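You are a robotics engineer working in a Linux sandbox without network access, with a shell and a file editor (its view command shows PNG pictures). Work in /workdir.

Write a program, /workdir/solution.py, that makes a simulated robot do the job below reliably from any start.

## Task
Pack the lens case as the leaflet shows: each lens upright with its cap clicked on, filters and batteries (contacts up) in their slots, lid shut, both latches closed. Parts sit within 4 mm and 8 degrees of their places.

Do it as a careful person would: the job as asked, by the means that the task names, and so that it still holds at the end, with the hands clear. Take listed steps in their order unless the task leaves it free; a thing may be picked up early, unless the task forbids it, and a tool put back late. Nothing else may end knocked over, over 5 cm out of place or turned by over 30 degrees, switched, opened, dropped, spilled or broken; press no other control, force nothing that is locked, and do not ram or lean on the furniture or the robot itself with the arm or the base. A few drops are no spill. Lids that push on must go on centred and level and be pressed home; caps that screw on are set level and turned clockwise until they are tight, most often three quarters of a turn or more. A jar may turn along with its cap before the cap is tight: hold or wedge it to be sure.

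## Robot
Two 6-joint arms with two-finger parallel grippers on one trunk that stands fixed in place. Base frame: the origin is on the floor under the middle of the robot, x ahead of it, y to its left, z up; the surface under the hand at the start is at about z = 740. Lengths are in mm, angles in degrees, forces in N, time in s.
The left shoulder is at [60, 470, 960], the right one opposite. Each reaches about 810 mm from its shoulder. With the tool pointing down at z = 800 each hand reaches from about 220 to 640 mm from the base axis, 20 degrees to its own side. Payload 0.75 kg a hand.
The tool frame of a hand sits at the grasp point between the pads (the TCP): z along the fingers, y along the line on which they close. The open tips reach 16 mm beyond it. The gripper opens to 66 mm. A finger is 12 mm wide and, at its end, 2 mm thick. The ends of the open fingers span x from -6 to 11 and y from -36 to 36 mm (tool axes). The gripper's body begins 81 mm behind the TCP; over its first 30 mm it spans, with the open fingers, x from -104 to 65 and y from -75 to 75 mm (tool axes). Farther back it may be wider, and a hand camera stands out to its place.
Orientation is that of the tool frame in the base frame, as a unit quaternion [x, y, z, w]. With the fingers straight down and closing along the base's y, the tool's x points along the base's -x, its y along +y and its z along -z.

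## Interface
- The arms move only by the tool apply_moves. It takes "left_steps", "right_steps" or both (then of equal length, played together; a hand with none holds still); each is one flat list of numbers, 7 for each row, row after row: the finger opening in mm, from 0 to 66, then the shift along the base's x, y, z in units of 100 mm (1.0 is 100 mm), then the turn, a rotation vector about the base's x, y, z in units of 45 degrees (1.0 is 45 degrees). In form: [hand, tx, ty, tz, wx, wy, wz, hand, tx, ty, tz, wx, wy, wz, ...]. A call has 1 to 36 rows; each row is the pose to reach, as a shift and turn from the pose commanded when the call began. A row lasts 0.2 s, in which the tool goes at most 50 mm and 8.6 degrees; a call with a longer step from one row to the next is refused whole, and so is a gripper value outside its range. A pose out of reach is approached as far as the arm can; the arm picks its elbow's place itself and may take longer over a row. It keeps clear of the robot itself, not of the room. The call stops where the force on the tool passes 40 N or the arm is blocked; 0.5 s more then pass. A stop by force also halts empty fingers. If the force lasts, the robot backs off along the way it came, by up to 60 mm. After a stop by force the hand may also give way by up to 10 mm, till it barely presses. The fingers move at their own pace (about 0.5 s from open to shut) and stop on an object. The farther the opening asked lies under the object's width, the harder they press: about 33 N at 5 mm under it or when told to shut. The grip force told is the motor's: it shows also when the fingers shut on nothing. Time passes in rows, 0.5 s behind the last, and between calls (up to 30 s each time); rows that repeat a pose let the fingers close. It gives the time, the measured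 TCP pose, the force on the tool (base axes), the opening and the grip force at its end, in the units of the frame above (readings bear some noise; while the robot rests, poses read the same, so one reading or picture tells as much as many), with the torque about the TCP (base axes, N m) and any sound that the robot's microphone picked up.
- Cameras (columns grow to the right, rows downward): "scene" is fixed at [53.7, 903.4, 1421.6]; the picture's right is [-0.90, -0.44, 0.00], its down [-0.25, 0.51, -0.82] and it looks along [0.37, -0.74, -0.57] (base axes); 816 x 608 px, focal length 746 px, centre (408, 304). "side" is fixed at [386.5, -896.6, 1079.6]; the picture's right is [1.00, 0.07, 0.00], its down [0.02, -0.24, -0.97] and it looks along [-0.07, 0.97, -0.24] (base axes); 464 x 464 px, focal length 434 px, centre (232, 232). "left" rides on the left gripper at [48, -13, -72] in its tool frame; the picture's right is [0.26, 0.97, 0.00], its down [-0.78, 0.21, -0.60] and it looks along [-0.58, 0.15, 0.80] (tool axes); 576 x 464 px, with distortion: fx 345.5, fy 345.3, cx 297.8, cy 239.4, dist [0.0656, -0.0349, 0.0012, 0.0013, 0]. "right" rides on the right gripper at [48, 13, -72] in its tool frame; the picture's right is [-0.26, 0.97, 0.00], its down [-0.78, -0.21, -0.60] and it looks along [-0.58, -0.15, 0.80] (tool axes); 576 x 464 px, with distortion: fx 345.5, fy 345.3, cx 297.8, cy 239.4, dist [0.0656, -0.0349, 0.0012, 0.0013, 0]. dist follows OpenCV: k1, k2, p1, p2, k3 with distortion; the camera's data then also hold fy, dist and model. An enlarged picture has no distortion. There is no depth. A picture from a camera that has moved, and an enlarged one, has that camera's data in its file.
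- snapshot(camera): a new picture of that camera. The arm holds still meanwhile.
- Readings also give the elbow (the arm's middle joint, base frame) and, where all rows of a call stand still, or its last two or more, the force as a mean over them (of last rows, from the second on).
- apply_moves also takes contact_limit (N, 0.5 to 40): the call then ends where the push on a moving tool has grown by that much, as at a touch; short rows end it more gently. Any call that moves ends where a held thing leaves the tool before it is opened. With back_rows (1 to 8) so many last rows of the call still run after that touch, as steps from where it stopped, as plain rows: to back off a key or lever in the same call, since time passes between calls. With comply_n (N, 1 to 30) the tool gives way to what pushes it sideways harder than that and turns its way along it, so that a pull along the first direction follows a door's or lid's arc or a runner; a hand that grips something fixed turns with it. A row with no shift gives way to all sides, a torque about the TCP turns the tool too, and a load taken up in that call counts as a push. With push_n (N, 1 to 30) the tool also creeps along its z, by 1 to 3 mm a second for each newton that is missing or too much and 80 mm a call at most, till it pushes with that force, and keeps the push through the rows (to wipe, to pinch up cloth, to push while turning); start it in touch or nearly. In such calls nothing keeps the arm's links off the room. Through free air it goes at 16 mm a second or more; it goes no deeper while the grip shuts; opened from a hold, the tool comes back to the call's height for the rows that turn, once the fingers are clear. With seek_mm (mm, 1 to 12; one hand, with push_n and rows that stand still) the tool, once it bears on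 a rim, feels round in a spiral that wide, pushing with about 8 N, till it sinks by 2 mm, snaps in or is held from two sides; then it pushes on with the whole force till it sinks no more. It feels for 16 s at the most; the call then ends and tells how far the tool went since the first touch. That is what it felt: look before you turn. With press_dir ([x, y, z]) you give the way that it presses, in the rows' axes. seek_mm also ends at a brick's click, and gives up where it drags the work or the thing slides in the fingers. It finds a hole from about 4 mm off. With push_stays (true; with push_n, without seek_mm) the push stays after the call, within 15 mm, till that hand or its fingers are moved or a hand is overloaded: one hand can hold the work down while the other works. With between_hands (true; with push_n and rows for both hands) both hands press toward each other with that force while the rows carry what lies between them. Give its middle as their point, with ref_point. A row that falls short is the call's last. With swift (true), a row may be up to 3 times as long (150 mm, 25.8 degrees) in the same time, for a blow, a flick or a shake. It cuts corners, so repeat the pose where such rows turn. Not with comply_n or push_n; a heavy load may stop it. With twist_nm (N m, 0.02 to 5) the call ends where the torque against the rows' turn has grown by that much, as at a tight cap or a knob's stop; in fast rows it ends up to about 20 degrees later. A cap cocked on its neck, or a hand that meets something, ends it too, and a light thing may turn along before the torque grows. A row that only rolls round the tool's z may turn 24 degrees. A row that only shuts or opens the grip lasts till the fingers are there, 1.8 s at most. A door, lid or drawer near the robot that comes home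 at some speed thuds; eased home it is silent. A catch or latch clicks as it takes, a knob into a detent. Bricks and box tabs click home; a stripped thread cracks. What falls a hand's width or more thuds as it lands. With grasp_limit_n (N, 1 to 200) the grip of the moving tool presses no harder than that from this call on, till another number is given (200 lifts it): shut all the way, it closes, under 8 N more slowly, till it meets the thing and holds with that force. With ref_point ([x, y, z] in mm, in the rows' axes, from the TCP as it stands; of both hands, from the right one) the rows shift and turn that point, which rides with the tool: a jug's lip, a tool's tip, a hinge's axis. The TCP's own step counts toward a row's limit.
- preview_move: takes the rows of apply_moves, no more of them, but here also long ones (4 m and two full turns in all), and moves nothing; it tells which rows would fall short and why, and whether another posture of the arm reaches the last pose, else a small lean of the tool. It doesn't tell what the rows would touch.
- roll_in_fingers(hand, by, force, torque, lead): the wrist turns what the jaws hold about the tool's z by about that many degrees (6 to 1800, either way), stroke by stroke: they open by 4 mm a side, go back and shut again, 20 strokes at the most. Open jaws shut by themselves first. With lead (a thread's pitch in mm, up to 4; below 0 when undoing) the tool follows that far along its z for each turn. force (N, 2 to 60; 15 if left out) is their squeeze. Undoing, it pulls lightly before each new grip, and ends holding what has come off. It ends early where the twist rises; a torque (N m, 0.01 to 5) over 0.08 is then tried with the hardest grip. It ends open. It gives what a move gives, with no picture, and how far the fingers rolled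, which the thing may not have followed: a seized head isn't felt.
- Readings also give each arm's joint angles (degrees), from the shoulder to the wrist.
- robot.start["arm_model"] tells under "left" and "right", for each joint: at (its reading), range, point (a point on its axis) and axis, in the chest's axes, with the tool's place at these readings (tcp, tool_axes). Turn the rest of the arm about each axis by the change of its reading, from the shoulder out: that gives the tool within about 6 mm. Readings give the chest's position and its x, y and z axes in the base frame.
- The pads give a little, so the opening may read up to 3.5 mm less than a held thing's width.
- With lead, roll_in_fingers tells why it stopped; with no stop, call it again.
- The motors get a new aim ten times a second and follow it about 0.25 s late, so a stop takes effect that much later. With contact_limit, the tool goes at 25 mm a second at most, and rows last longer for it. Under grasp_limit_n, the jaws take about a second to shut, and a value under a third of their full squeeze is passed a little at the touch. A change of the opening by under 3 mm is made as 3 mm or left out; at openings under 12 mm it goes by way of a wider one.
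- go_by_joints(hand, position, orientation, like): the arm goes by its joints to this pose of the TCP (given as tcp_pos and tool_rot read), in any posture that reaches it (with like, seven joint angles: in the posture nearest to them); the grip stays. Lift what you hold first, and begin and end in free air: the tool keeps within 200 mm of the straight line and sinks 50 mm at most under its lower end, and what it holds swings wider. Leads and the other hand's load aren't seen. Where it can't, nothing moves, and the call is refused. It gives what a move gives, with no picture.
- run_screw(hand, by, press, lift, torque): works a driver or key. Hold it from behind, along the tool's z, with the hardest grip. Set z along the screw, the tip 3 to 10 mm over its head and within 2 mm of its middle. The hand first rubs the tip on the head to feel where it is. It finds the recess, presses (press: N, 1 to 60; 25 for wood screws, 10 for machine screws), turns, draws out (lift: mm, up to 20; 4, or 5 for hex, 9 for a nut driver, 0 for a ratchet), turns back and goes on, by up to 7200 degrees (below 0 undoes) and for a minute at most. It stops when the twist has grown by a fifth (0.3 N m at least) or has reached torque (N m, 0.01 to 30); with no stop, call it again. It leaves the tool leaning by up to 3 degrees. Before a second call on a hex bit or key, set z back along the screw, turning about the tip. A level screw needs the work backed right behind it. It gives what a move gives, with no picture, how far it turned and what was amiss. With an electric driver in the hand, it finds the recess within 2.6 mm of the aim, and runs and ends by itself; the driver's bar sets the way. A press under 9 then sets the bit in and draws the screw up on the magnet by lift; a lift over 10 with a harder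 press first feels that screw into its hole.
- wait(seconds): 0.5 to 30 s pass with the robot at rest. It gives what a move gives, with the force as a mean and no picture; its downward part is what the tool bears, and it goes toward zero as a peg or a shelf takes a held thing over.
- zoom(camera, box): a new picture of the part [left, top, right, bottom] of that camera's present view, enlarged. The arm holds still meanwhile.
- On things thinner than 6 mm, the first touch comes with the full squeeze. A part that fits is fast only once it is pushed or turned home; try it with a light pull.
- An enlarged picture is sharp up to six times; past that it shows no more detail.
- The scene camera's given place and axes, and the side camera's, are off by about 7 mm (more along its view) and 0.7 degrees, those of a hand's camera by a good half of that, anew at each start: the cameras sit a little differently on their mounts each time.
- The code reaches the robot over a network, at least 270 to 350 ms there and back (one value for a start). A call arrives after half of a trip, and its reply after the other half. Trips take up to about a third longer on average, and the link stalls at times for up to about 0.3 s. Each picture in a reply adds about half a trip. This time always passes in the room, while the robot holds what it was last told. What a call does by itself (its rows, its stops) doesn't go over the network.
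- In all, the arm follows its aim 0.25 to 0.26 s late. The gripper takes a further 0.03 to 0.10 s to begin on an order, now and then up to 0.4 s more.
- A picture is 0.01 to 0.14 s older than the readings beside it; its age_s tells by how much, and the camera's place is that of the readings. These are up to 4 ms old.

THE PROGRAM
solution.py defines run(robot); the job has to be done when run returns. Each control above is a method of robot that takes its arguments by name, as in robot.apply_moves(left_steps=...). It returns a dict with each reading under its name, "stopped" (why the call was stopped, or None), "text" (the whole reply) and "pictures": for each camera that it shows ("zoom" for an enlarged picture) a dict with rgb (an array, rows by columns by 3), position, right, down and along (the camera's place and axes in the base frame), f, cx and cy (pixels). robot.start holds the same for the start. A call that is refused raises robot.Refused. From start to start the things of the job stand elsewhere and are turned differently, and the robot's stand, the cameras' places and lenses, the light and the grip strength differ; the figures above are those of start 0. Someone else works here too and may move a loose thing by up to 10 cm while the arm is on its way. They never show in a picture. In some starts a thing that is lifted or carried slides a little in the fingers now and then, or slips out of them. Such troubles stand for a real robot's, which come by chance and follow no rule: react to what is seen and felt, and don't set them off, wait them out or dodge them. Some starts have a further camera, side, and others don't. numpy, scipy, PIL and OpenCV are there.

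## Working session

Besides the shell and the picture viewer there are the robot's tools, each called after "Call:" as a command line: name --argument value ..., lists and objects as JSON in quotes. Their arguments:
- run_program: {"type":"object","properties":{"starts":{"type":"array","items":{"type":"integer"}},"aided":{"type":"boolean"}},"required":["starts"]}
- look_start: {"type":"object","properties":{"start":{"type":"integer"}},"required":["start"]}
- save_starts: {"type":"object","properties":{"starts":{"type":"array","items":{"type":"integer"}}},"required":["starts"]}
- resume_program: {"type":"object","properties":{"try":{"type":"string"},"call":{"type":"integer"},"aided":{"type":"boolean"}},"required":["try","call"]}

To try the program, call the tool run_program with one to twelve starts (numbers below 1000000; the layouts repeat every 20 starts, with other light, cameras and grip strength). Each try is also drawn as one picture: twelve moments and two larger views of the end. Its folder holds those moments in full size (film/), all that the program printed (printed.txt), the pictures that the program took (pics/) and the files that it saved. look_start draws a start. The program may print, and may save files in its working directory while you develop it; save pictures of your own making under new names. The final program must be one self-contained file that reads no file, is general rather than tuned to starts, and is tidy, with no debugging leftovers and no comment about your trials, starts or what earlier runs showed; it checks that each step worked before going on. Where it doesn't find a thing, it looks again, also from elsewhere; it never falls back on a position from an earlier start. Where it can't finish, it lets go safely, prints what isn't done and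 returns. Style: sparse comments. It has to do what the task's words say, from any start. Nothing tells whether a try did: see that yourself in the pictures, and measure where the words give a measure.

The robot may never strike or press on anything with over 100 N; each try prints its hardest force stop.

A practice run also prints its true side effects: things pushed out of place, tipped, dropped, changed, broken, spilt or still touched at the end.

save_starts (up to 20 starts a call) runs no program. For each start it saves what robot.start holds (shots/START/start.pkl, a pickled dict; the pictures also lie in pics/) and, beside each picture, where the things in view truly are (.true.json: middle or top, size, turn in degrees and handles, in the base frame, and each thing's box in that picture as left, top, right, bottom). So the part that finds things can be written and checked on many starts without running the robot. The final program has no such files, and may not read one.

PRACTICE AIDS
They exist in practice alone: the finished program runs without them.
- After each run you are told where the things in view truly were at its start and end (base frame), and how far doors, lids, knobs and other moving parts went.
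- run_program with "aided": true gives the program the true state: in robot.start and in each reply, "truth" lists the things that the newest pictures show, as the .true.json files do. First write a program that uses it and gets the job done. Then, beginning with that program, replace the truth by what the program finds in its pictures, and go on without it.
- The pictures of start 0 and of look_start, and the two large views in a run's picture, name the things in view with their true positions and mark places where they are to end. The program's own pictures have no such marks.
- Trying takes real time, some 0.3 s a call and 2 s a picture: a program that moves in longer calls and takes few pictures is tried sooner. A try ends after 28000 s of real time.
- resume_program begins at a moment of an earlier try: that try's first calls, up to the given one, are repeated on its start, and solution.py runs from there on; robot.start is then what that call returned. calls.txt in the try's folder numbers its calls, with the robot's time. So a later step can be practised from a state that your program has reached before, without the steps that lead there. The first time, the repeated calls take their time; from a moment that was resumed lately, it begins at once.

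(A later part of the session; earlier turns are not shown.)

```bash
cd /workdir; cat src/job.py src/shut.py exp/spy.py
```

```text
import numpy as np
from bench import *

GAP = 5.0
SQUEEZE = {"lens": 200, "cap": 22, "filter": 22, "battery": 28}
PLACED = np.diag([2, 2, 3, 3, 3, 3.0]) ** 2


def offset(kind, T, goal):
    """How far a part is off a pose: sideways, upwards and in degrees."""
    d = T[:3, 3] - goal[:3, 3]
    if kind.round:
        turn = np.degrees(np.arccos(np.clip(T[:3, 2] @ goal[:3, 2], -1, 1)))
    else:
        turn = min(angle_between(T, other) for other in goal @ symmetries(kind))
    return np.hypot(*d[:2]), d[2], turn


class Packer(Bench):
    """Takes the parts to their seats."""

    def pack(self, part):
        trouble = "it does not sit right"
        for _ in range(12):
            try:
                if self.carried is None:
                    if part.T is None:
                        self.search(part)
                    if self.is_home(part) and (part.kind.family != "cap" or self.click_on(part)):
                        part.packed = True
                        return
                    self.pick(part)
                self.put(part)
            except Setback as setback:
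                trouble = setback
                self.recover()
        self.let_go()
        raise Setback(f"{part.name} is not packed: {trouble}")

    def is_home(self, part):
        limits = (1.9, 2.0, 5.0) if part.kind.family == "cap" else (3.2, 3.0, 6.5)
        return any(np.all(np.abs(offset(part.kind, part.T, seat.T)) < limits) for seat in self.seats(part))

    def stops(self, part, near):
        """Free places to set a part down on the way, upright or lying."""
        kind, room = part.kind, Room(self.solids(part))
        size = np.sort(kind.half)[-1]
        grid = grid_over(MAT + [[35], [-35]], self.case, 15.0)
        grid = grid[np.argsort(np.linalg.norm(grid - near, axis=1))]
        spots = []
        for p in grid[grid[:, 2] == 0]:
            if len(spots) < 8 and all(np.linalg.norm(p - other) > 65 for other in spots) \
                    and room.gap(p + np.outer([10, 50, 150], UP), 70) > size + 22:
                spots.append(p)
        turns = {"lens": rests(kind)[0].tolist() + rests(kind)[-1][::2].tolist(), "cap": [np.eye(3)],
                 "filter": rests(kind)[1][::2], "battery": [R for k in (0, -2, -1) for R in rests(kind)[k][::2]]}
        places = [Place(pose(R, p + np.abs(R[2]) @ kind.half * UP)) for p in spots for R in map(np.array, turns[kind.family])]
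        if kind.family == "cap":
            places.append(Place(self.case @ pose(None, (SLOT_ROW, -5, FOAM + kind.half[2]))))
        return [place for place in places + self.slots(part) if np.linalg.norm(place.T[:3, 3] - near) > 5]

    def plan(self, part, options):
        """The cost of the way on from each place and grip: straight to a seat if any of the options allows it."""
        room, seats = self.room(part), self.seats(part)
        if not seats:
            raise Setback("its seat is not ready")
        for stops in ([], None):
            stops = self.stops(part, part.T[:3, 3]) if stops is None else stops
            from_place, from_grip = prospects(self.hands, part.kind, seats, stops, room, part.grips)
            if any(key in from_grip for key in options):
                break
        return from_place, from_grip

    def pick(self, part):
        options = holds(self.hands, part.kind, part.T, self.room(part), part.grips)
        self.onward, from_grip = self.plan(part, options)
        ways = [key for key in options if key in from_grip]
        if not ways:
            raise Setback("no hand can bring it to its seat")
        hand, grip = min(ways, key=lambda key: options[key][0] + from_grip[key] + 2 * (key[0] not in self.busy))
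        planned, tool = part.T, options[hand, grip][1]
        tips = carry(tool, finger_points(grip.opening))[:, 2].min()
        hover = carry(planned, part.kind.hull)[:, 2].max() + GAP - tips
        high = max(hover, 82 - tips)
        self.use(hand)
        hand.fingers(grip.opening)
        self.travel(hand, shifted(tool, (high if posture(hand, shifted(tool, (high + 22) * UP)) is not None else hover) * UP),
                    fine=True)
        for gain in (0, 0.8, 0.5, 0.4, None):
            self.look(hand)
            if part.T is None or np.any(np.abs(offset(part.kind, part.T, planned)) > 8):
                raise Setback("it is no longer where it was")
            grasp = part.T @ inv(planned) @ tool
            miss = hand.T[:3, 3] - grasp[:3, 3] - hover * UP
            if gain is None or np.hypot(*miss[:2]) < 1.3 and abs(miss[2]) < 3:
                break
            hand.adapt(gain)
            hand.hop(shifted(grasp, hover * UP))
        hand.move(grasp, speed=8, fine=True)
        if np.linalg.norm(hand.T[:3, 3] - grasp[:3, 3]) > 4.5:
            raise Setback("the fingers did not get round it")
        hand.fingers(0, SQUEEZE[part.kind.family])
        if not -5 < hand.width - grip.width < 2.5:
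            part.lose()
            raise Setback("the fingers did not close on it")
        self.carried, self.held, self.width = part, inv(hand.T) @ part.T, grip.width
        part.packed, hand.load = False, part.kind.mass
        hand.move(shifted(hand.T, 50 * UP), speed=12)
        self.look(hand)

    def destination(self, hand, part):
        """The best place for the part as it really lies in the fingers, and the part's pose there."""
        grip, room = Grip(inv(self.held), self.width), self.room()
        for _ in range(2):
            ways = []
            for place in sorted(self.onward, key=self.onward.get):
                if ways and self.onward[place] > min(way[0] for way in ways) - 4:
                    break
                for cost, tool in holds([hand], part.kind, place.T, room, [grip]).values():
                    ways.append((cost + self.onward[place], place, tool @ self.held))
            if ways:
                return min(ways, key=lambda way: way[0])[1:]
            self.onward = self.plan(part, [])[0]
        raise Setback("there is nowhere to put it")

    def put(self, part):
        hand, kind = self.busy[0], part.kind
        place, final = self.destination(hand, part)
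        turn, lift = inv(place.T) @ final, (place.depth + GAP) * UP
        self.travel(hand, shifted(final @ inv(self.held), lift + 25 * UP * (kind.family == "cap")), fine=True)
        exact = [p for p in self.seats(part) + self.slots(part) if np.linalg.norm(p.T[:3, 3] - place.T[:3, 3]) < 10]
        tolerance = 3 if not exact else 0.6 if kind.family == "cap" else 0.8
        for gain in (0, 0.7, 0.5, 0.4, 0.33, 0.3, None):
            self.look(hand)
            if exact:
                now = min(self.seats(part) + self.slots(part), key=lambda p: np.linalg.norm(p.T[:3, 3] - place.T[:3, 3]))
                if np.linalg.norm(now.T[:3, 3] - place.T[:3, 3]) > 10:
                    self.onward = {}
                    raise Setback("the case has moved")
                final = now.T @ turn
            error = difference(part.T, shifted(final, lift))
            foot = error[:3] - np.cross(np.radians(error[3:]), kind.half[2] * UP)
            if gain is None or np.hypot(*foot[:2]) < tolerance and abs(foot[2]) < 2.5 and np.abs(error[3:]).max() < 2.5:
                break
            hand.adapt(gain)
            hand.hop(shifted(final @ inv(self.held), lift))
        hand.heard = ""
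        self.lower(hand, final @ inv(self.held), place.depth)
        self.release(hand)
        part.T = final
        hand.move(shifted(hand.T, 42 * UP))
        self.confirm(part, final, self.look(hand))

    def lower(self, hand, tool, depth):
        """Takes the part down until it stands; where it catches on a rim, the hand feels for the hole."""
        if depth:
            mouth = tool[2, 3] + depth
            hand.move(shifted(tool, (depth - 7) * UP), speed=3)
            if hand.T[2, 3] > mouth - 3.5:
                hand.seek(5)
                if hand.T[2, 3] > mouth - 3.5:
                    raise Setback("it does not go in")
                tool = shifted(hand.T, (tool[2, 3] - hand.T[2, 3]) * UP)
        hand.move(tool, speed=6 if depth else 3)
        hand.load = 0.0
        hand.press(tool, -2.5 * UP, 2)
        if depth and hand.T[2, 3] > tool[2, 3] + 3:
            hand.seek(2)

    def release(self, hand):
        hand.load, self.carried = 0.0, None
        hand.fingers(min(OPEN, self.width + 14))

    def confirm(self, part, T, view):
        """Measures where a part has come to rest."""
        solids = self.solids(part)
        seen = Sighting(part.kind, [view], T, PLACED, solids, 12)
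        part.T = seen.T if seen.edges > 0.45 else T
        if seen.edges <= 0.45:
            part.lose()
        elif np.all(np.abs(offset(part.kind, seen.T, T)[1:]) < (2, 3)) and part.kind.family != "cap":
            part.T = Sighting(part.kind, [view], shifted(T, (seen.T - T)[:3, 3] * (1, 1, 0)), FLAT, solids).T

    def click_on(self, cap):
        """Presses a seated cap with the shut fingertips, harder and harder until it is heard to snap."""
        if any("snap" in hand.heard for hand in self.busy):
            return True
        for hand in sorted(self.hands, key=lambda h: h not in self.busy):
            options = [(fingertip(carry(cap.T, 5.5 * UP), tool_rot(heading, tilt, spin)), tilt / 12)
                       for heading in range(0, 360, 20) for tilt in (0, 10, 20, 30, 40) for spin in (0, 180)]
            T = best_pose(hand, options, 0, self.room(cap))
            if T is not None:
                break
        else:
            raise Setback("no hand can press it")
        self.use(hand)
        hand.fingers(0)
        self.travel(hand, shifted(T, GAP * UP), fine=True)
        self.look(hand)
        if np.linalg.norm(hand.T[:2, 3] - T[:2, 3]) > 2:
            hand.hop(shifted(T, GAP * UP))
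        hand.move(T, speed=3)
        clicked = self.press_until(hand, T, -UP, "snap", (12, 18, 24, 29, 33, 37))
        hand.move(T, shifted(T, 35 * UP))
        return clicked

    def press_until(self, hand, T, direction, sound, forces):
        hand.heard = ""
        for force in forces:
            try:
                hand.press(T, force * direction, 2)
            except Setback:
                break
            if sound in hand.heard:
                break
        return sound in hand.heard

    def recover(self):
        """After a setback the hands rise; a part that has left the fingers counts as lost."""
        for hand in self.busy:
            hand.call("wait", seconds=0.5)
            if self.carried is not None and hand.width < self.width - 6:
                self.carried.T = hand.T @ self.held
                self.carried.lose()
                self.carried, hand.load = None, 0.0
            try:
                if self.carried is None and hand.grip == 0 and hand.width > 3:
                    hand.fingers(min(OPEN, hand.width + 12))
                if hand.T[2, 3] < 130:
                    hand.move(shifted(hand.T, 35 * UP), speed=10)
                if self.carried is None:
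                    hand.fingers(OPEN)
                self.look(hand)
            except Setback:
                pass

    def let_go(self):
        """Sets down whatever is still in the fingers."""
        if self.carried is not None:
            hand, part = self.busy[0], self.carried
            try:
                self.onward = dict.fromkeys(self.stops(part, hand.T[:3, 3]), 0.0)
                self.put(part)
            except Setback:
                T = hand.T @ self.held
                drop = T[2, 3] - lowered(part.kind, T[:3, :3], T[:3, 3], self.case)[2]
                hand.play([shifted(hand.aim, -s * drop * UP) for s in np.linspace(0.1, 1, 10)], contact_limit=12)
                self.release(hand)
                part.lose()
                self.recover()

    def inspect(self):
        """Looks the packed parts over once more; any that is not in its seat counts as unpacked."""
        views = [self.view_of(carry(self.case, (-15, y, FOAM)), 230) for y in (60, -60)]
        views = [view for view in views if view is not None]
        for part in self.parts:
            if part.packed and part.kind.family != "lens":
                seen = Sighting(part.kind, views, part.T, PLACED, self.solids(part))
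                if seen.sight > 0.3 and (seen.edges < 0.4 or offset(part.kind, seen.T, part.T)[1] > 4):
                    part.lose()
import numpy as np
from job import *


def fork(angle, inset, radius):
    """The open fingers astride the lid's right wall, in the case's frame; inset is how far they reach in."""
    lean, drop = np.interp(angle, [40, 100], [25, 5]), np.interp(angle, [0, 30, 100], [-2.5, 3, 10])
    z = rx(-lean) @ Y
    y = unit(UP - z * z[2])
    tip = (-np.interp(angle, [70, 100], [150, radius]), inset - CASE[1], -drop)
    return lid_pose(angle) @ tool_at(tip, np.column_stack([np.cross(y, z), y, z]), TIP - OPEN / 2 * Y)


class Job(Packer):
    def shut_lid(self):
        """Guides the lid down between the open fingers, so that it cannot fall."""
        hand = self.hands[1]
        self.use(hand)
        hand.fingers(OPEN)
        radius = next((r for r in (150, 130, 110, 90, 70)
                       if all(posture(hand, self.case @ fork(LID_OPEN, inset, r)) is not None for inset in (-25, 13))), 70)
        self.travel(hand, self.case @ fork(LID_OPEN, -25, radius))
        hand.move(self.case @ fork(LID_OPEN, 13, radius), speed=12)
        self.lid = 0.0
        hand.move(*[self.case @ fork(angle, 13, radius) for angle in np.linspace(LID_OPEN, 8, 20)[1:]], speed=14)
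        hand.move(*[self.case @ fork(0, inset, radius) for inset in (13, -15)], speed=2)
        away = self.case @ fork(0, -50, radius)
        hand.move(away, shifted(away, 50 * UP))

    def lid_is_shut(self):
        self.lid = 0.0
        view = self.view_of(carry(self.case, (RIM + LID) * UP), 220)
        top = carry(self.case, [(x, y, RIM + LID) for x in range(-70, 71, 10) for y in range(-120, 121, 10)])
        top = top[view.sees(top)] if view is not None else []
        if len(top) and np.mean(sample(view.maps[COLOUR_INDEX["yellow"]], view.project(top) / 2 + 0.75) > 0) > 0.6:
            return True
        self.lid = LID_OPEN
        return False

    def steady_case(self, hand):
        """Presses on the lid, so that the case stays put; gives the pose."""
        options = [(self.case @ fingertip((x, -y * hand.sign, RIM + LID + 2), tool_rot(-heading * hand.sign, tilt, spin)), -y / 20)
                   for x in (20, 50) for y in (40, 10, -20, -50) for heading in (45, 70) for tilt in (25, 35)
                   for spin in (0, 180)]
        T = best_pose(hand, options, 0, self.room())
        if T is None:
            raise Setback("no hand can steady the case")
        hand.fingers(0)
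        self.travel(hand, shifted(T, 6 * UP), fine=True)
        hand.move(T, speed=5)
        hand.press(T, -25 * UP, 6)
        return T

    def close_latch(self, hand, other):
        """Lifts the latch between the fingers, then pushes it home with their tips while the other hand steadies the case."""
        def at(angle, r, out=0.0):
            return carry(self.case @ latch_pose(hand.side, angle), (-out, 0, r))

        def pinch(angle, tilt):
            return tool_at(at(angle, 35), self.case[:3, :3] @ tool_rot(0, tilt, 180), PINCH - UP)

        def push(angle, back=0.0):
            return tool_at(at(angle, 44, 2) - (back, 0, 14), self.case[:3, :3] @ tool_rot(0, 20, 180), (-1, 0, 16))

        self.use(other)
        steady = self.steady_case(other)
        self.use(hand, other)
        hand.fingers(50)
        self.travel(hand, shifted(pinch(LATCH_OPEN, 20), 18 * UP), hand.side, fine=True)
        self.look(hand)
        hand.hop(shifted(pinch(LATCH_OPEN, 20), 12 * UP))
        hand.heard = ""
        hand.move(pinch(LATCH_OPEN, 20), speed=8, fine=True)
        hand.fingers(0, 20)
        hand.move(pinch(60, 10), pinch(45, 0), pinch(30, 0), speed=6)
        hand.fingers(45)
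        hand.move(shifted(pinch(45, 10), (-10, 0, 28)), shifted(pinch(45, 20), (-35, 0, 20)))
        hand.fingers(0)
        hand.move(push(50, 14), speed=10, fine=True)
        hand.move(*[push(angle) for angle in (40, 25, 10, 0)], speed=5)
        if "click" in hand.heard or self.press_until(hand, push(0), self.case[:3, 0], "click", (4, 8, 12, 16, 20, 25, 30, 35)):
            self.latches[hand.side] = 0.0
        hand.move(push(0), push(0, 25), shifted(push(0, 25), 70 * UP), speed=10)
        other.move(steady, shifted(steady, 30 * UP))

    def repeat(self, step, done, what):
        trouble = "it did not take"
        for _ in range(3):
            try:
                step()
            except Setback as setback:
                trouble = setback
                self.recover()
            if done():
                return
        raise Setback(f"{what}: {trouble}")

    def do(self):
        """Does the job and gives what is left undone."""
        self.start()
        self.survey()
        for _ in range(3):
            troubles = []
            for part in self.parts:
                try:
                    if not part.packed:
                        self.pack(part)
                except Setback as setback:
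                    troubles.append(str(setback))
            self.inspect()
            if all(part.packed for part in self.parts):
                break
        else:
            return troubles or [f"{part.name} is not packed" for part in self.parts if not part.packed]
        self.repeat(self.shut_lid, self.lid_is_shut, "the lid is not shut")
        for hand, other in (self.hands, self.hands[::-1]):
            self.repeat(lambda: self.close_latch(hand, other), lambda: self.latches[hand.side] == 0,
                        f"the {hand.side} latch is not closed")
        return []


def run(robot):
    job = Job(robot)
    try:
        undone = job.do()
    except Setback as setback:
        undone = [str(setback)]
    try:
        job.use()
    except Setback:
        job.recover()
    if job.lid:
        undone.append("the lid and the latches are open")
    print("Not done: " + "; ".join(undone) if undone else "The case is packed, shut and latched.")
import pickle, time, traceback
LOG = []
TXT = open('log.txt', 'w', buffering=1)
NAMES = {'wide': 'green', 'normal': 'blue', 'portrait': 'yellow', 'long': 'red', 'amber': 'amber', 'daylight': 'blue', 'dense': 'grey', 'camera': ''}
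def f1(a): return np.round(np.asarray(a, float), 1).tolist()
class Spy:
    def __init__(s, r): s.r = r; s.start = r.start; s.Refused = r.Refused; s.truth = []; s.n = 0; s.t = 0; s.origin = None; s.see(r.start)
    def see(s, r):
        if r.get('truth'): s.truth = r['truth']
        s.t = r.get('time_s', s.t)
        for t in s.truth:
            if t['name'] == 'lens case' and s.origin is None: s.origin = np.array([t['centre'][0] + 6, t['centre'][1], 751])
    def __getattr__(s, k):
        def f(**kw):
            r = getattr(s.r, k)(**kw); s.n += 1; s.see(r)
            LOG.append(dict(kind=k, n=s.n, kw=kw, r={a: b for a, b in r.items() if a not in ('pictures', 'text')}))
            if r.get('stopped') or r.get('heard') or 'since the first' in r.get('text', '') or 'short by' in r.get('text', ''):
                say('   !!', ' | '.join(l for l in r['text'].split('\n') if l and not l.startswith(('left_', 'right_', 'chest', 'time_s', 'truth', 'left joints', 'right joints')))[:170])
            return r
        return f
SPY = [None]
def say(*a): print(f'{SPY[0].n:4d} {SPY[0].t:6.0f}', *a, file=TXT)
def true(part):
    s = SPY[0]
    ts = [t for t in s.truth if 'size' in t and t['name'].split()[-1] == part.kind.family and NAMES.get(t['name'].split()[0]) == part.kind.colour]
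    if not ts or s.origin is None: return 'T?'
    p = part.T[:3, 3] if part.T is not None else part.last if part.last is not None else np.zeros(3)
    t = min(ts, key=lambda t: np.linalg.norm(t['centre'] - s.origin - p))
    return f"true {f1(t['centre'] - s.origin)} t{t['tilt']}"
def desc(part): return f"{part.name} " + ('None' if part.T is None else f"{f1(part.T[:3, 3])} t{np.degrees(np.arccos(np.clip(part.T[2, 2], -1, 1))):.1f}") + ' ' + true(part)
def hts(T): return f"{f1(T[:3, 3])} h{np.degrees(np.arctan2(T[1, 2], T[0, 2])):.0f} t{np.degrees(np.arccos(np.clip(-T[2, 2], -1, 1))):.0f} s{0 if T[2, 0] > 0 else 180}"
def wrap(cls, name, before=None, after=None):
    old = getattr(cls, name)
    def f(self, *a, **kw):
        pre = before(self, *a, **kw) if before else None
        r = old(self, *a, **kw)
        if after: after(self, r, pre, *a, **kw)
        return r
    setattr(cls, name, f)
SEEN = []
wrap(Sighting, '__init__', None, lambda s, r, pre, *a, **k: SEEN.append(s) if len(SEEN) < 60 else None)
def after_look(b, v, pre, hand, *a):
    d = difference(v.T, pre)
    LOG.append(dict(kind='look', n=SPY[0].n, side=hand.side, T=v.T, mount=hand.calib.mount, width=hand.width, score=v.score, case=b.case, lid=b.lid,
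                    white=b.white[hand], parts=[p.T for p in b.parts], carried=b.parts.index(b.carried) if b.carried else None, q=hand.q, load=hand.load))
    say(f"    look {hand.side[0]} {v.score:.0f} d{np.linalg.norm(d[:3]):.1f}/{np.linalg.norm(d[3:]):.1f} case{f1(difference(b.case, np.eye(4))[[0, 1, 5]])}",
        ' '.join(f"{s.kind.colour[:1]}{s.kind.family[0]}{s.edges:.2f}/{s.colours:.1f}/{s.sight:.1f}" for s in SEEN[:8] if s.sight > 0.2),
        (f'w{hand.width} n{len(SEEN)} ' + desc(b.carried)) if b.carried else '')
wrap(Bench, 'look', lambda b, hand, *a: (SEEN.clear(), hand.T @ hand.calib.mount)[1], after_look)
wrap(Bench, 'identify', lambda b, *a: [p for p in b.parts if p.T is None], lambda b, r, pre, *a: [say('  identify', desc(p)) for p in pre])
wrap(Bench, 'search', lambda b, p: say(' search', desc(p), p.last))
wrap(Bench, 'travel', lambda b, h, T, *a, **k: time.process_time(),
     lambda b, r, t, h, T, *a, **k: say(f"   travel {h.side[0]} {hts(T)} miss {f1(h.T[:3, 3] - T[:3, 3])} cpu {time.process_time() - t:.1f}"))
wrap(Hand, 'hop', None, lambda h, r, pre, T: say(f"   hop miss {f1(h.T[:3, 3] - T[:3, 3])} bias {f1(h.bias)}"))
wrap(Hand, 'follow', None, lambda h, r, pre, path, speed=35, fine=False: LOG.append(dict(kind='follow', n=SPY[0].n, side=h.side, goal=h.goal, q=h.q, bias=h.bias, load=h.load, fine=fine)))
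wrap(Hand, 'hop', None, lambda h, r, pre, T: LOG.append(dict(kind='hop', n=SPY[0].n, side=h.side, goal=h.goal, q=h.q, bias=h.bias, load=h.load)))
wrap(Hand, 'fingers', None, lambda h, r, pre, g, f=200: say(f"   fingers {g:.0f} -> {h.width} at {f1(h.T[:3, 3])}"))
wrap(Hand, 'press', None, lambda h, r, pre, T, F, *a: say(f"   press {f1(F)} off {f1(h.T[:3, 3] - T[:3, 3])} force {LOG[-1]['r'][h.side + '_force']}"))
wrap(Hand, 'seek', lambda h, r: say('   SEEK', f1(h.T[:3, 3])), lambda h, r, pre, *a: say('   sought', f1(h.T[:3, 3])))
wrap(Packer, 'pack', lambda b, p: say('PACK', desc(p)), lambda b, r, pre, p: say('DONE', desc(p)))
wrap(Packer, 'pick', lambda b, p: say(' pick', desc(p)))
wrap(Packer, 'plan', lambda b, *a: time.process_time(), lambda b, r, t, p, o: say(f"  plan {len(o)} options {len(r[0])} places cpu {time.process_time() - t:.1f}"))
wrap(Packer, 'destination', None, lambda b, r, pre, *a: say(' put at', f1(r[1][:3, 3]), f1(r[1][:3, 2]), 'depth', r[0].depth))
wrap(Packer, 'confirm', lambda *a: SEEN.clear(), lambda b, r, pre, p, T, v: say(f" confirm e{SEEN[0].edges:.2f} off {f1(offset(p.kind, SEEN[0].T, T))}", desc(p)))
wrap(Packer, 'click_on', None, lambda b, r, pre, p: say(' click', r, desc(p)))
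wrap(Packer, 'inspect', None, lambda b, r, pre: say('inspect', [p.name for p in b.parts if not p.packed], [(round(s.edges, 2), round(s.sight, 1)) for s in SEEN[-9:]]))
wrap(Packer, 'recover', lambda b: say(' SETBACK', (lambda e: (str(e[1])[:90], [f.name for f in traceback.extract_tb(e[2]) if f.name != 'f'][-4:]))(__import__('sys').exc_info())))
def moving(): return [(t['name'][:10], t['now']) for t in SPY[0].truth if 'now' in t]
wrap(Job, 'shut_lid', lambda b: say('LID'), lambda b, r, pre: say(moving()))
wrap(Job, 'lid_is_shut', None, lambda b, r, pre: say(' shut?', r, moving()))
wrap(Job, 'close_latch', lambda b, h, o: say('LATCH', h.side), lambda b, r, pre, h, o: say(b.latches, moving()))
plain_run = run
def run(robot):
    SPY[0] = Spy(robot)
    try: plain_run(SPY[0])
    except Exception: say(traceback.format_exc()); raise
    finally:
        say('END cpu', round(time.process_time()))
        pickle.dump(LOG, open('log.pkl', 'wb'))
```

```bash
cd /workdir; ls runs | tail -5; ls runs/024_start3; grep -n "PACK\|DONE\|SETBACK\|SEEK\|LID\|LATCH\|END" runs/024_start3/log.txt | cut -c1-150 | head -70
```

```text
022_start7
022_start8
023_start0
024_start3
024_start9
calls.txt
film
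film.png
log.pkl
log.txt
pics
printed.txt
solution.py
39:  36     81 PACK green lens [20.0, 225.2, 25.0] t0.1 true [20.0, 225.0, 25.0] t0
59:  57    140 DONE green lens [28.4, 104.4, 33.0] t0.1 true [29.0, 104.0, 33.0] t0
60:  57    140 PACK blue lens [122.7, 367.9, 28.0] t0.1 true [123.0, 368.0, 28.0] t0
79:  77    188 DONE blue lens [28.1, 40.8, 36.2] t0.1 true [28.0, 41.0, 36.0] t0
80:  77    188 PACK yellow lens [98.6, 192.1, 31.0] t0.1 true [99.0, 193.0, 31.0] t0
99:  97    240    SEEK [27.5, -27.7, 101.4]
106: 104    253 DONE yellow lens [27.2, -27.4, 39.1] t0.0 true [27.0, -27.0, 39.0] t0
107: 104    253 PACK red lens [37.1, 372.8, 34.1] t0.5 true [37.0, 373.0, 34.0] t0
113: 109    266  SETBACK ('it is no longer where it was', ['pack', 'pick'])
150: 147    345 DONE red lens [29.0, -100.5, 42.2] t0.2 true [29.0, -101.0, 42.0] t0
151: 147    345 PACK green cap [-57.9, -391.5, 5.6] t0.0 true [-58.0, -392.0, 5.0] t0
183: 179    418 DONE green cap [28.5, 104.5, 62.2] t0.1 true [28.0, 104.0, 61.0] t0
184: 179    418 PACK blue cap [37.0, -194.8, 5.7] t0.2 true [37.0, -195.0, 5.0] t0
222: 218    509 DONE blue cap [28.6, 39.9, 68.1] t0.3 true [28.0, 40.0, 67.0] t0
223: 218    509 PACK yellow cap [119.9, -224.7, 5.7] t0.1 true [120.0, -225.0, 5.0] t0
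259: 255    598 DONE yellow cap [27.3, -27.6, 74.4] t0.8 true [27.0, -28.0, 73.0] t0
260: 255    598 PACK red cap [99.0, -319.7, 5.8] t0.4 true [99.0, -320.0, 5.0] t0
296: 292    677 DONE red cap [28.8, -101.3, 79.8] t0.2 true [29.0, -101.0, 79.0] t0
297: 292    677 PACK amber filter [-74.4, -265.5, 27.4] t1.2 true [-75.0, -265.0, 27.0] t0
393: 389    879    SEEK [-47.0, 106.6, 93.5]
396: 391    897  SETBACK ('it does not go in', ['pack', 'put', 'lower'])
461: 460   1041    SEEK [-49.9, 109.2, 89.2]
469: 467   1068 DONE amber filter [-51.5, 110.8, 32.9] t0.1 true [-51.0, 111.0, 33.0] t0
470: 467   1068 PACK blue filter [-75.0, -315.2, 27.0] t1.4 true [-75.0, -315.0, 27.0] t0
487: 486   1115    SEEK [-49.3, 70.1, 94.5]
491: 490   1131    SEEK [-50.0, 65.2, 69.2]
497: 495   1138 DONE blue filter [-50.6, 70.1, 33.0] t0.0 true [-50.0, 70.0, 33.0] t0
498: 495   1138 PACK grey filter [-75.1, -215.9, 26.2] t2.9 true [-75.0, -215.0, 27.0] t0
517: 515   1184    SEEK [-49.1, 23.6, 88.8]
524: 522   1211 DONE grey filter [-51.2, 27.2, 32.9] t0.1 true [-51.0, 27.0, 33.0] t0
525: 522   1211 PACK battery [-31.4, 239.7, 27.5] t0.7 true [-32.0, 239.0, 28.0] t0
549: 547   1265 DONE battery [-50.1, -40.8, 36.0] t0.1 true [-50.0, -41.0, 36.0] t0
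550: 547   1265 PACK battery [-112.3, 360.3, 27.7] t0.3 true [-112.0, 360.0, 28.0] t0
571: 568   1312 DONE battery [-50.2, -100.2, 36.0] t0.2 true [-50.0, -100.0, 36.0] t0
577: 572   1318 LID
585: 582   1360 LATCH left
600: 602   1412 LATCH right
618: 626   1480 END cpu 61
```

```bash
cd /workdir; cat tools/dev.py; cat tools/build.py; cat tools/fake.py | head -50
```

```text
import sys,pickle,glob,json,os,time
sys.path[:0]=['/workdir/src','/workdir/tools']
import numpy as np,cv2
np.set_printoptions(precision=2,suppress=True,linewidth=170)
from parts import *
def load(run): return pickle.load(open(glob.glob(f'/workdir/runs/{run}/log.pkl')[0] if not run.endswith('pkl') else run,'rb'))
def views(run):
    log=load(run);out=[];pic=None
    for e in log:
        if e['kind']=='snapshot': pic=list(e['r']['pictures'].values())[0]
        elif e.get('what')=='view':
            v=View(pic);v.T=e['T'];v.note=e;v.tag='';v.name='';v.width=e['width'];v.mount=e['mount'];out.append(v)
            v.blind=v.cover([carry(v.T@inv(v.mount),c) for c in finger_hulls(v.width)],4)
        elif e.get('what') in('survey','close'): out[-1].tag=e['what'];out[-1].name=e.get('name','')
    return out
COL={'wide':'green','normal':'blue','portrait':'yellow','long':'red','amber':'amber','daylight':'blue','dense':'grey','camera':''}
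def kind_of(name):
    n=name.split()
    if n[0] not in COL: return None
    return next(k for k in KINDS if k.family==n[-1] and k.colour==COL[n[0]])
def truths(run):
    log=load(run);allp={}
    for e in log:
        for t in (e.get('r') or {}).get('truth',[]):
            if 'size' in t: allp[(t['name'],round(t['centre'][0]/25),round(t['centre'][1]/25))]=t
    c=[t for t in allp.values() if t['name']=='lens case'][0]['centre'];o=np.array([c[0]+6,c[1],751])
    return [dict(t,p=np.array(t['centre'])-o,kind=kind_of(t['name'])) for t in allp.values() if kind_of(t['name'])]
def sheet(ims,cols,w,out='/workdir/tmp/m.png',rgb=True):
    ims=[np.clip(i,0,255).astype(np.uint8) for i in ims]
    ims=[cv2.resize(np.ascontiguousarray(i),(w,int(w*i.shape[0]/i.shape[1])),interpolation=cv2.INTER_AREA if w<i.shape[1] else cv2.INTER_CUBIC) for i in ims]
    h=max(i.shape[0] for i in ims);rows=(len(ims)+cols-1)//cols;M=np.zeros((rows*h,cols*w,3),np.uint8)
    for k,i in enumerate(ims): M[k//cols*h:k//cols*h+i.shape[0],k%cols*w:k%cols*w+w]=i
    cv2.imwrite(out,M[...,::-1] if rgb else M)
def overlay(v,items,c=None,half=100,z=3,text='',gamma=0.6):
    """items: (kind,T); crop round pixel c"""
    im=(255*(np.clip(v.img,0,255)/255)**gamma).astype(np.uint8)
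    if c is None: o=np.zeros(2);im=cv2.resize(im,None,fx=z,fy=z,interpolation=cv2.INTER_CUBIC)
    else:
        c=np.round(c);o=c-half;im=cv2.resize(cv2.getRectSubPix(im,(2*half+1,)*2,tuple(map(float,c))),None,fx=z,fy=z,interpolation=cv2.INTER_CUBIC)
    for k,T in items:
        P=carry(T,k.contour.seen_from(carry(inv(T),v.eye)).P);ok=v.sees(P)
        for p,g in zip((v.project(P)-o+0.5)*z-0.5,ok): cv2.circle(im,tuple(np.round(p*4).astype(int).tolist()),4,(0,255,255) if g else (255,0,255),-1,cv2.LINE_AA,2)
    cv2.putText(im,text,(2,16),0,0.6,(255,255,0),1)
    return im
from search import *
def white_of(v,solids,case=np.eye(4)):
    P=np.stack(np.meshgrid(np.arange(-98,150,19.7),np.arange(-368,370,19.9),[0.]),-1).reshape(-1,3)
    P=P[v.sees(P,solids)]
    x=log_colour(sample(v.img,v.project(P)))
    if len(x)<8: return None,len(x)
    top=x[x[:,2]>np.percentile(x[:,2],45)]
    return np.median(top,0),len(x)
I=np.eye(4)
"""build.py file1 file2 ... -> solution.py (concatenation, local imports dropped)"""
import sys,re,os
local={f[:-3] for d in ('src','exp') for f in os.listdir(d) if f.endswith('.py')}
imports=[];body=[]
for f in sys.argv[1:]:
    out=[]
    for l in open(f).read().split('\n'):
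        m=re.match(r'(from (\S+) import|import (\S+))',l)
        if m:
            if (m.group(2) or m.group(3)) not in local and l not in imports: imports.append(l)
            continue
        out.append(l)
    body.append('\n'.join(out).strip('\n'))
head=open('src/head.txt').read() if os.path.exists('src/head.txt') else ''
imports.sort(key=lambda l:(l.startswith('from'),l))
open('solution.py','w').write(head+'\n'.join(imports)+'\n\n'+'\n\n\n'.join(body)+'\n')
compile(open('solution.py').read(),'solution.py','exec')
"""offline Hand with ideal calibration"""
import pickle,numpy as np
from plan import *
def fake(side,start=0,origin=(405,20,751)):
    st=pickle.load(open(f'/workdir/shots/{start}/start.pkl','rb'))
    h=Hand.__new__(Hand);h.side=side;h.chain=Chain(st['arm_model'][side],np.array(st['chest position']))
    h.grip,h.load,h.bias,h.width=66.,0.,np.zeros(6),66.
    h.q=np.array(st[side+'_joint angles'])[Chain.ORDER]
    h.given=inv(h.chain.fk(h.q))@View(st['pictures'][side]).read
    h.calib=Calibration(h.chain,h.given);h.calib.restart(pose(None,-np.array(origin,float)))
    return h
```

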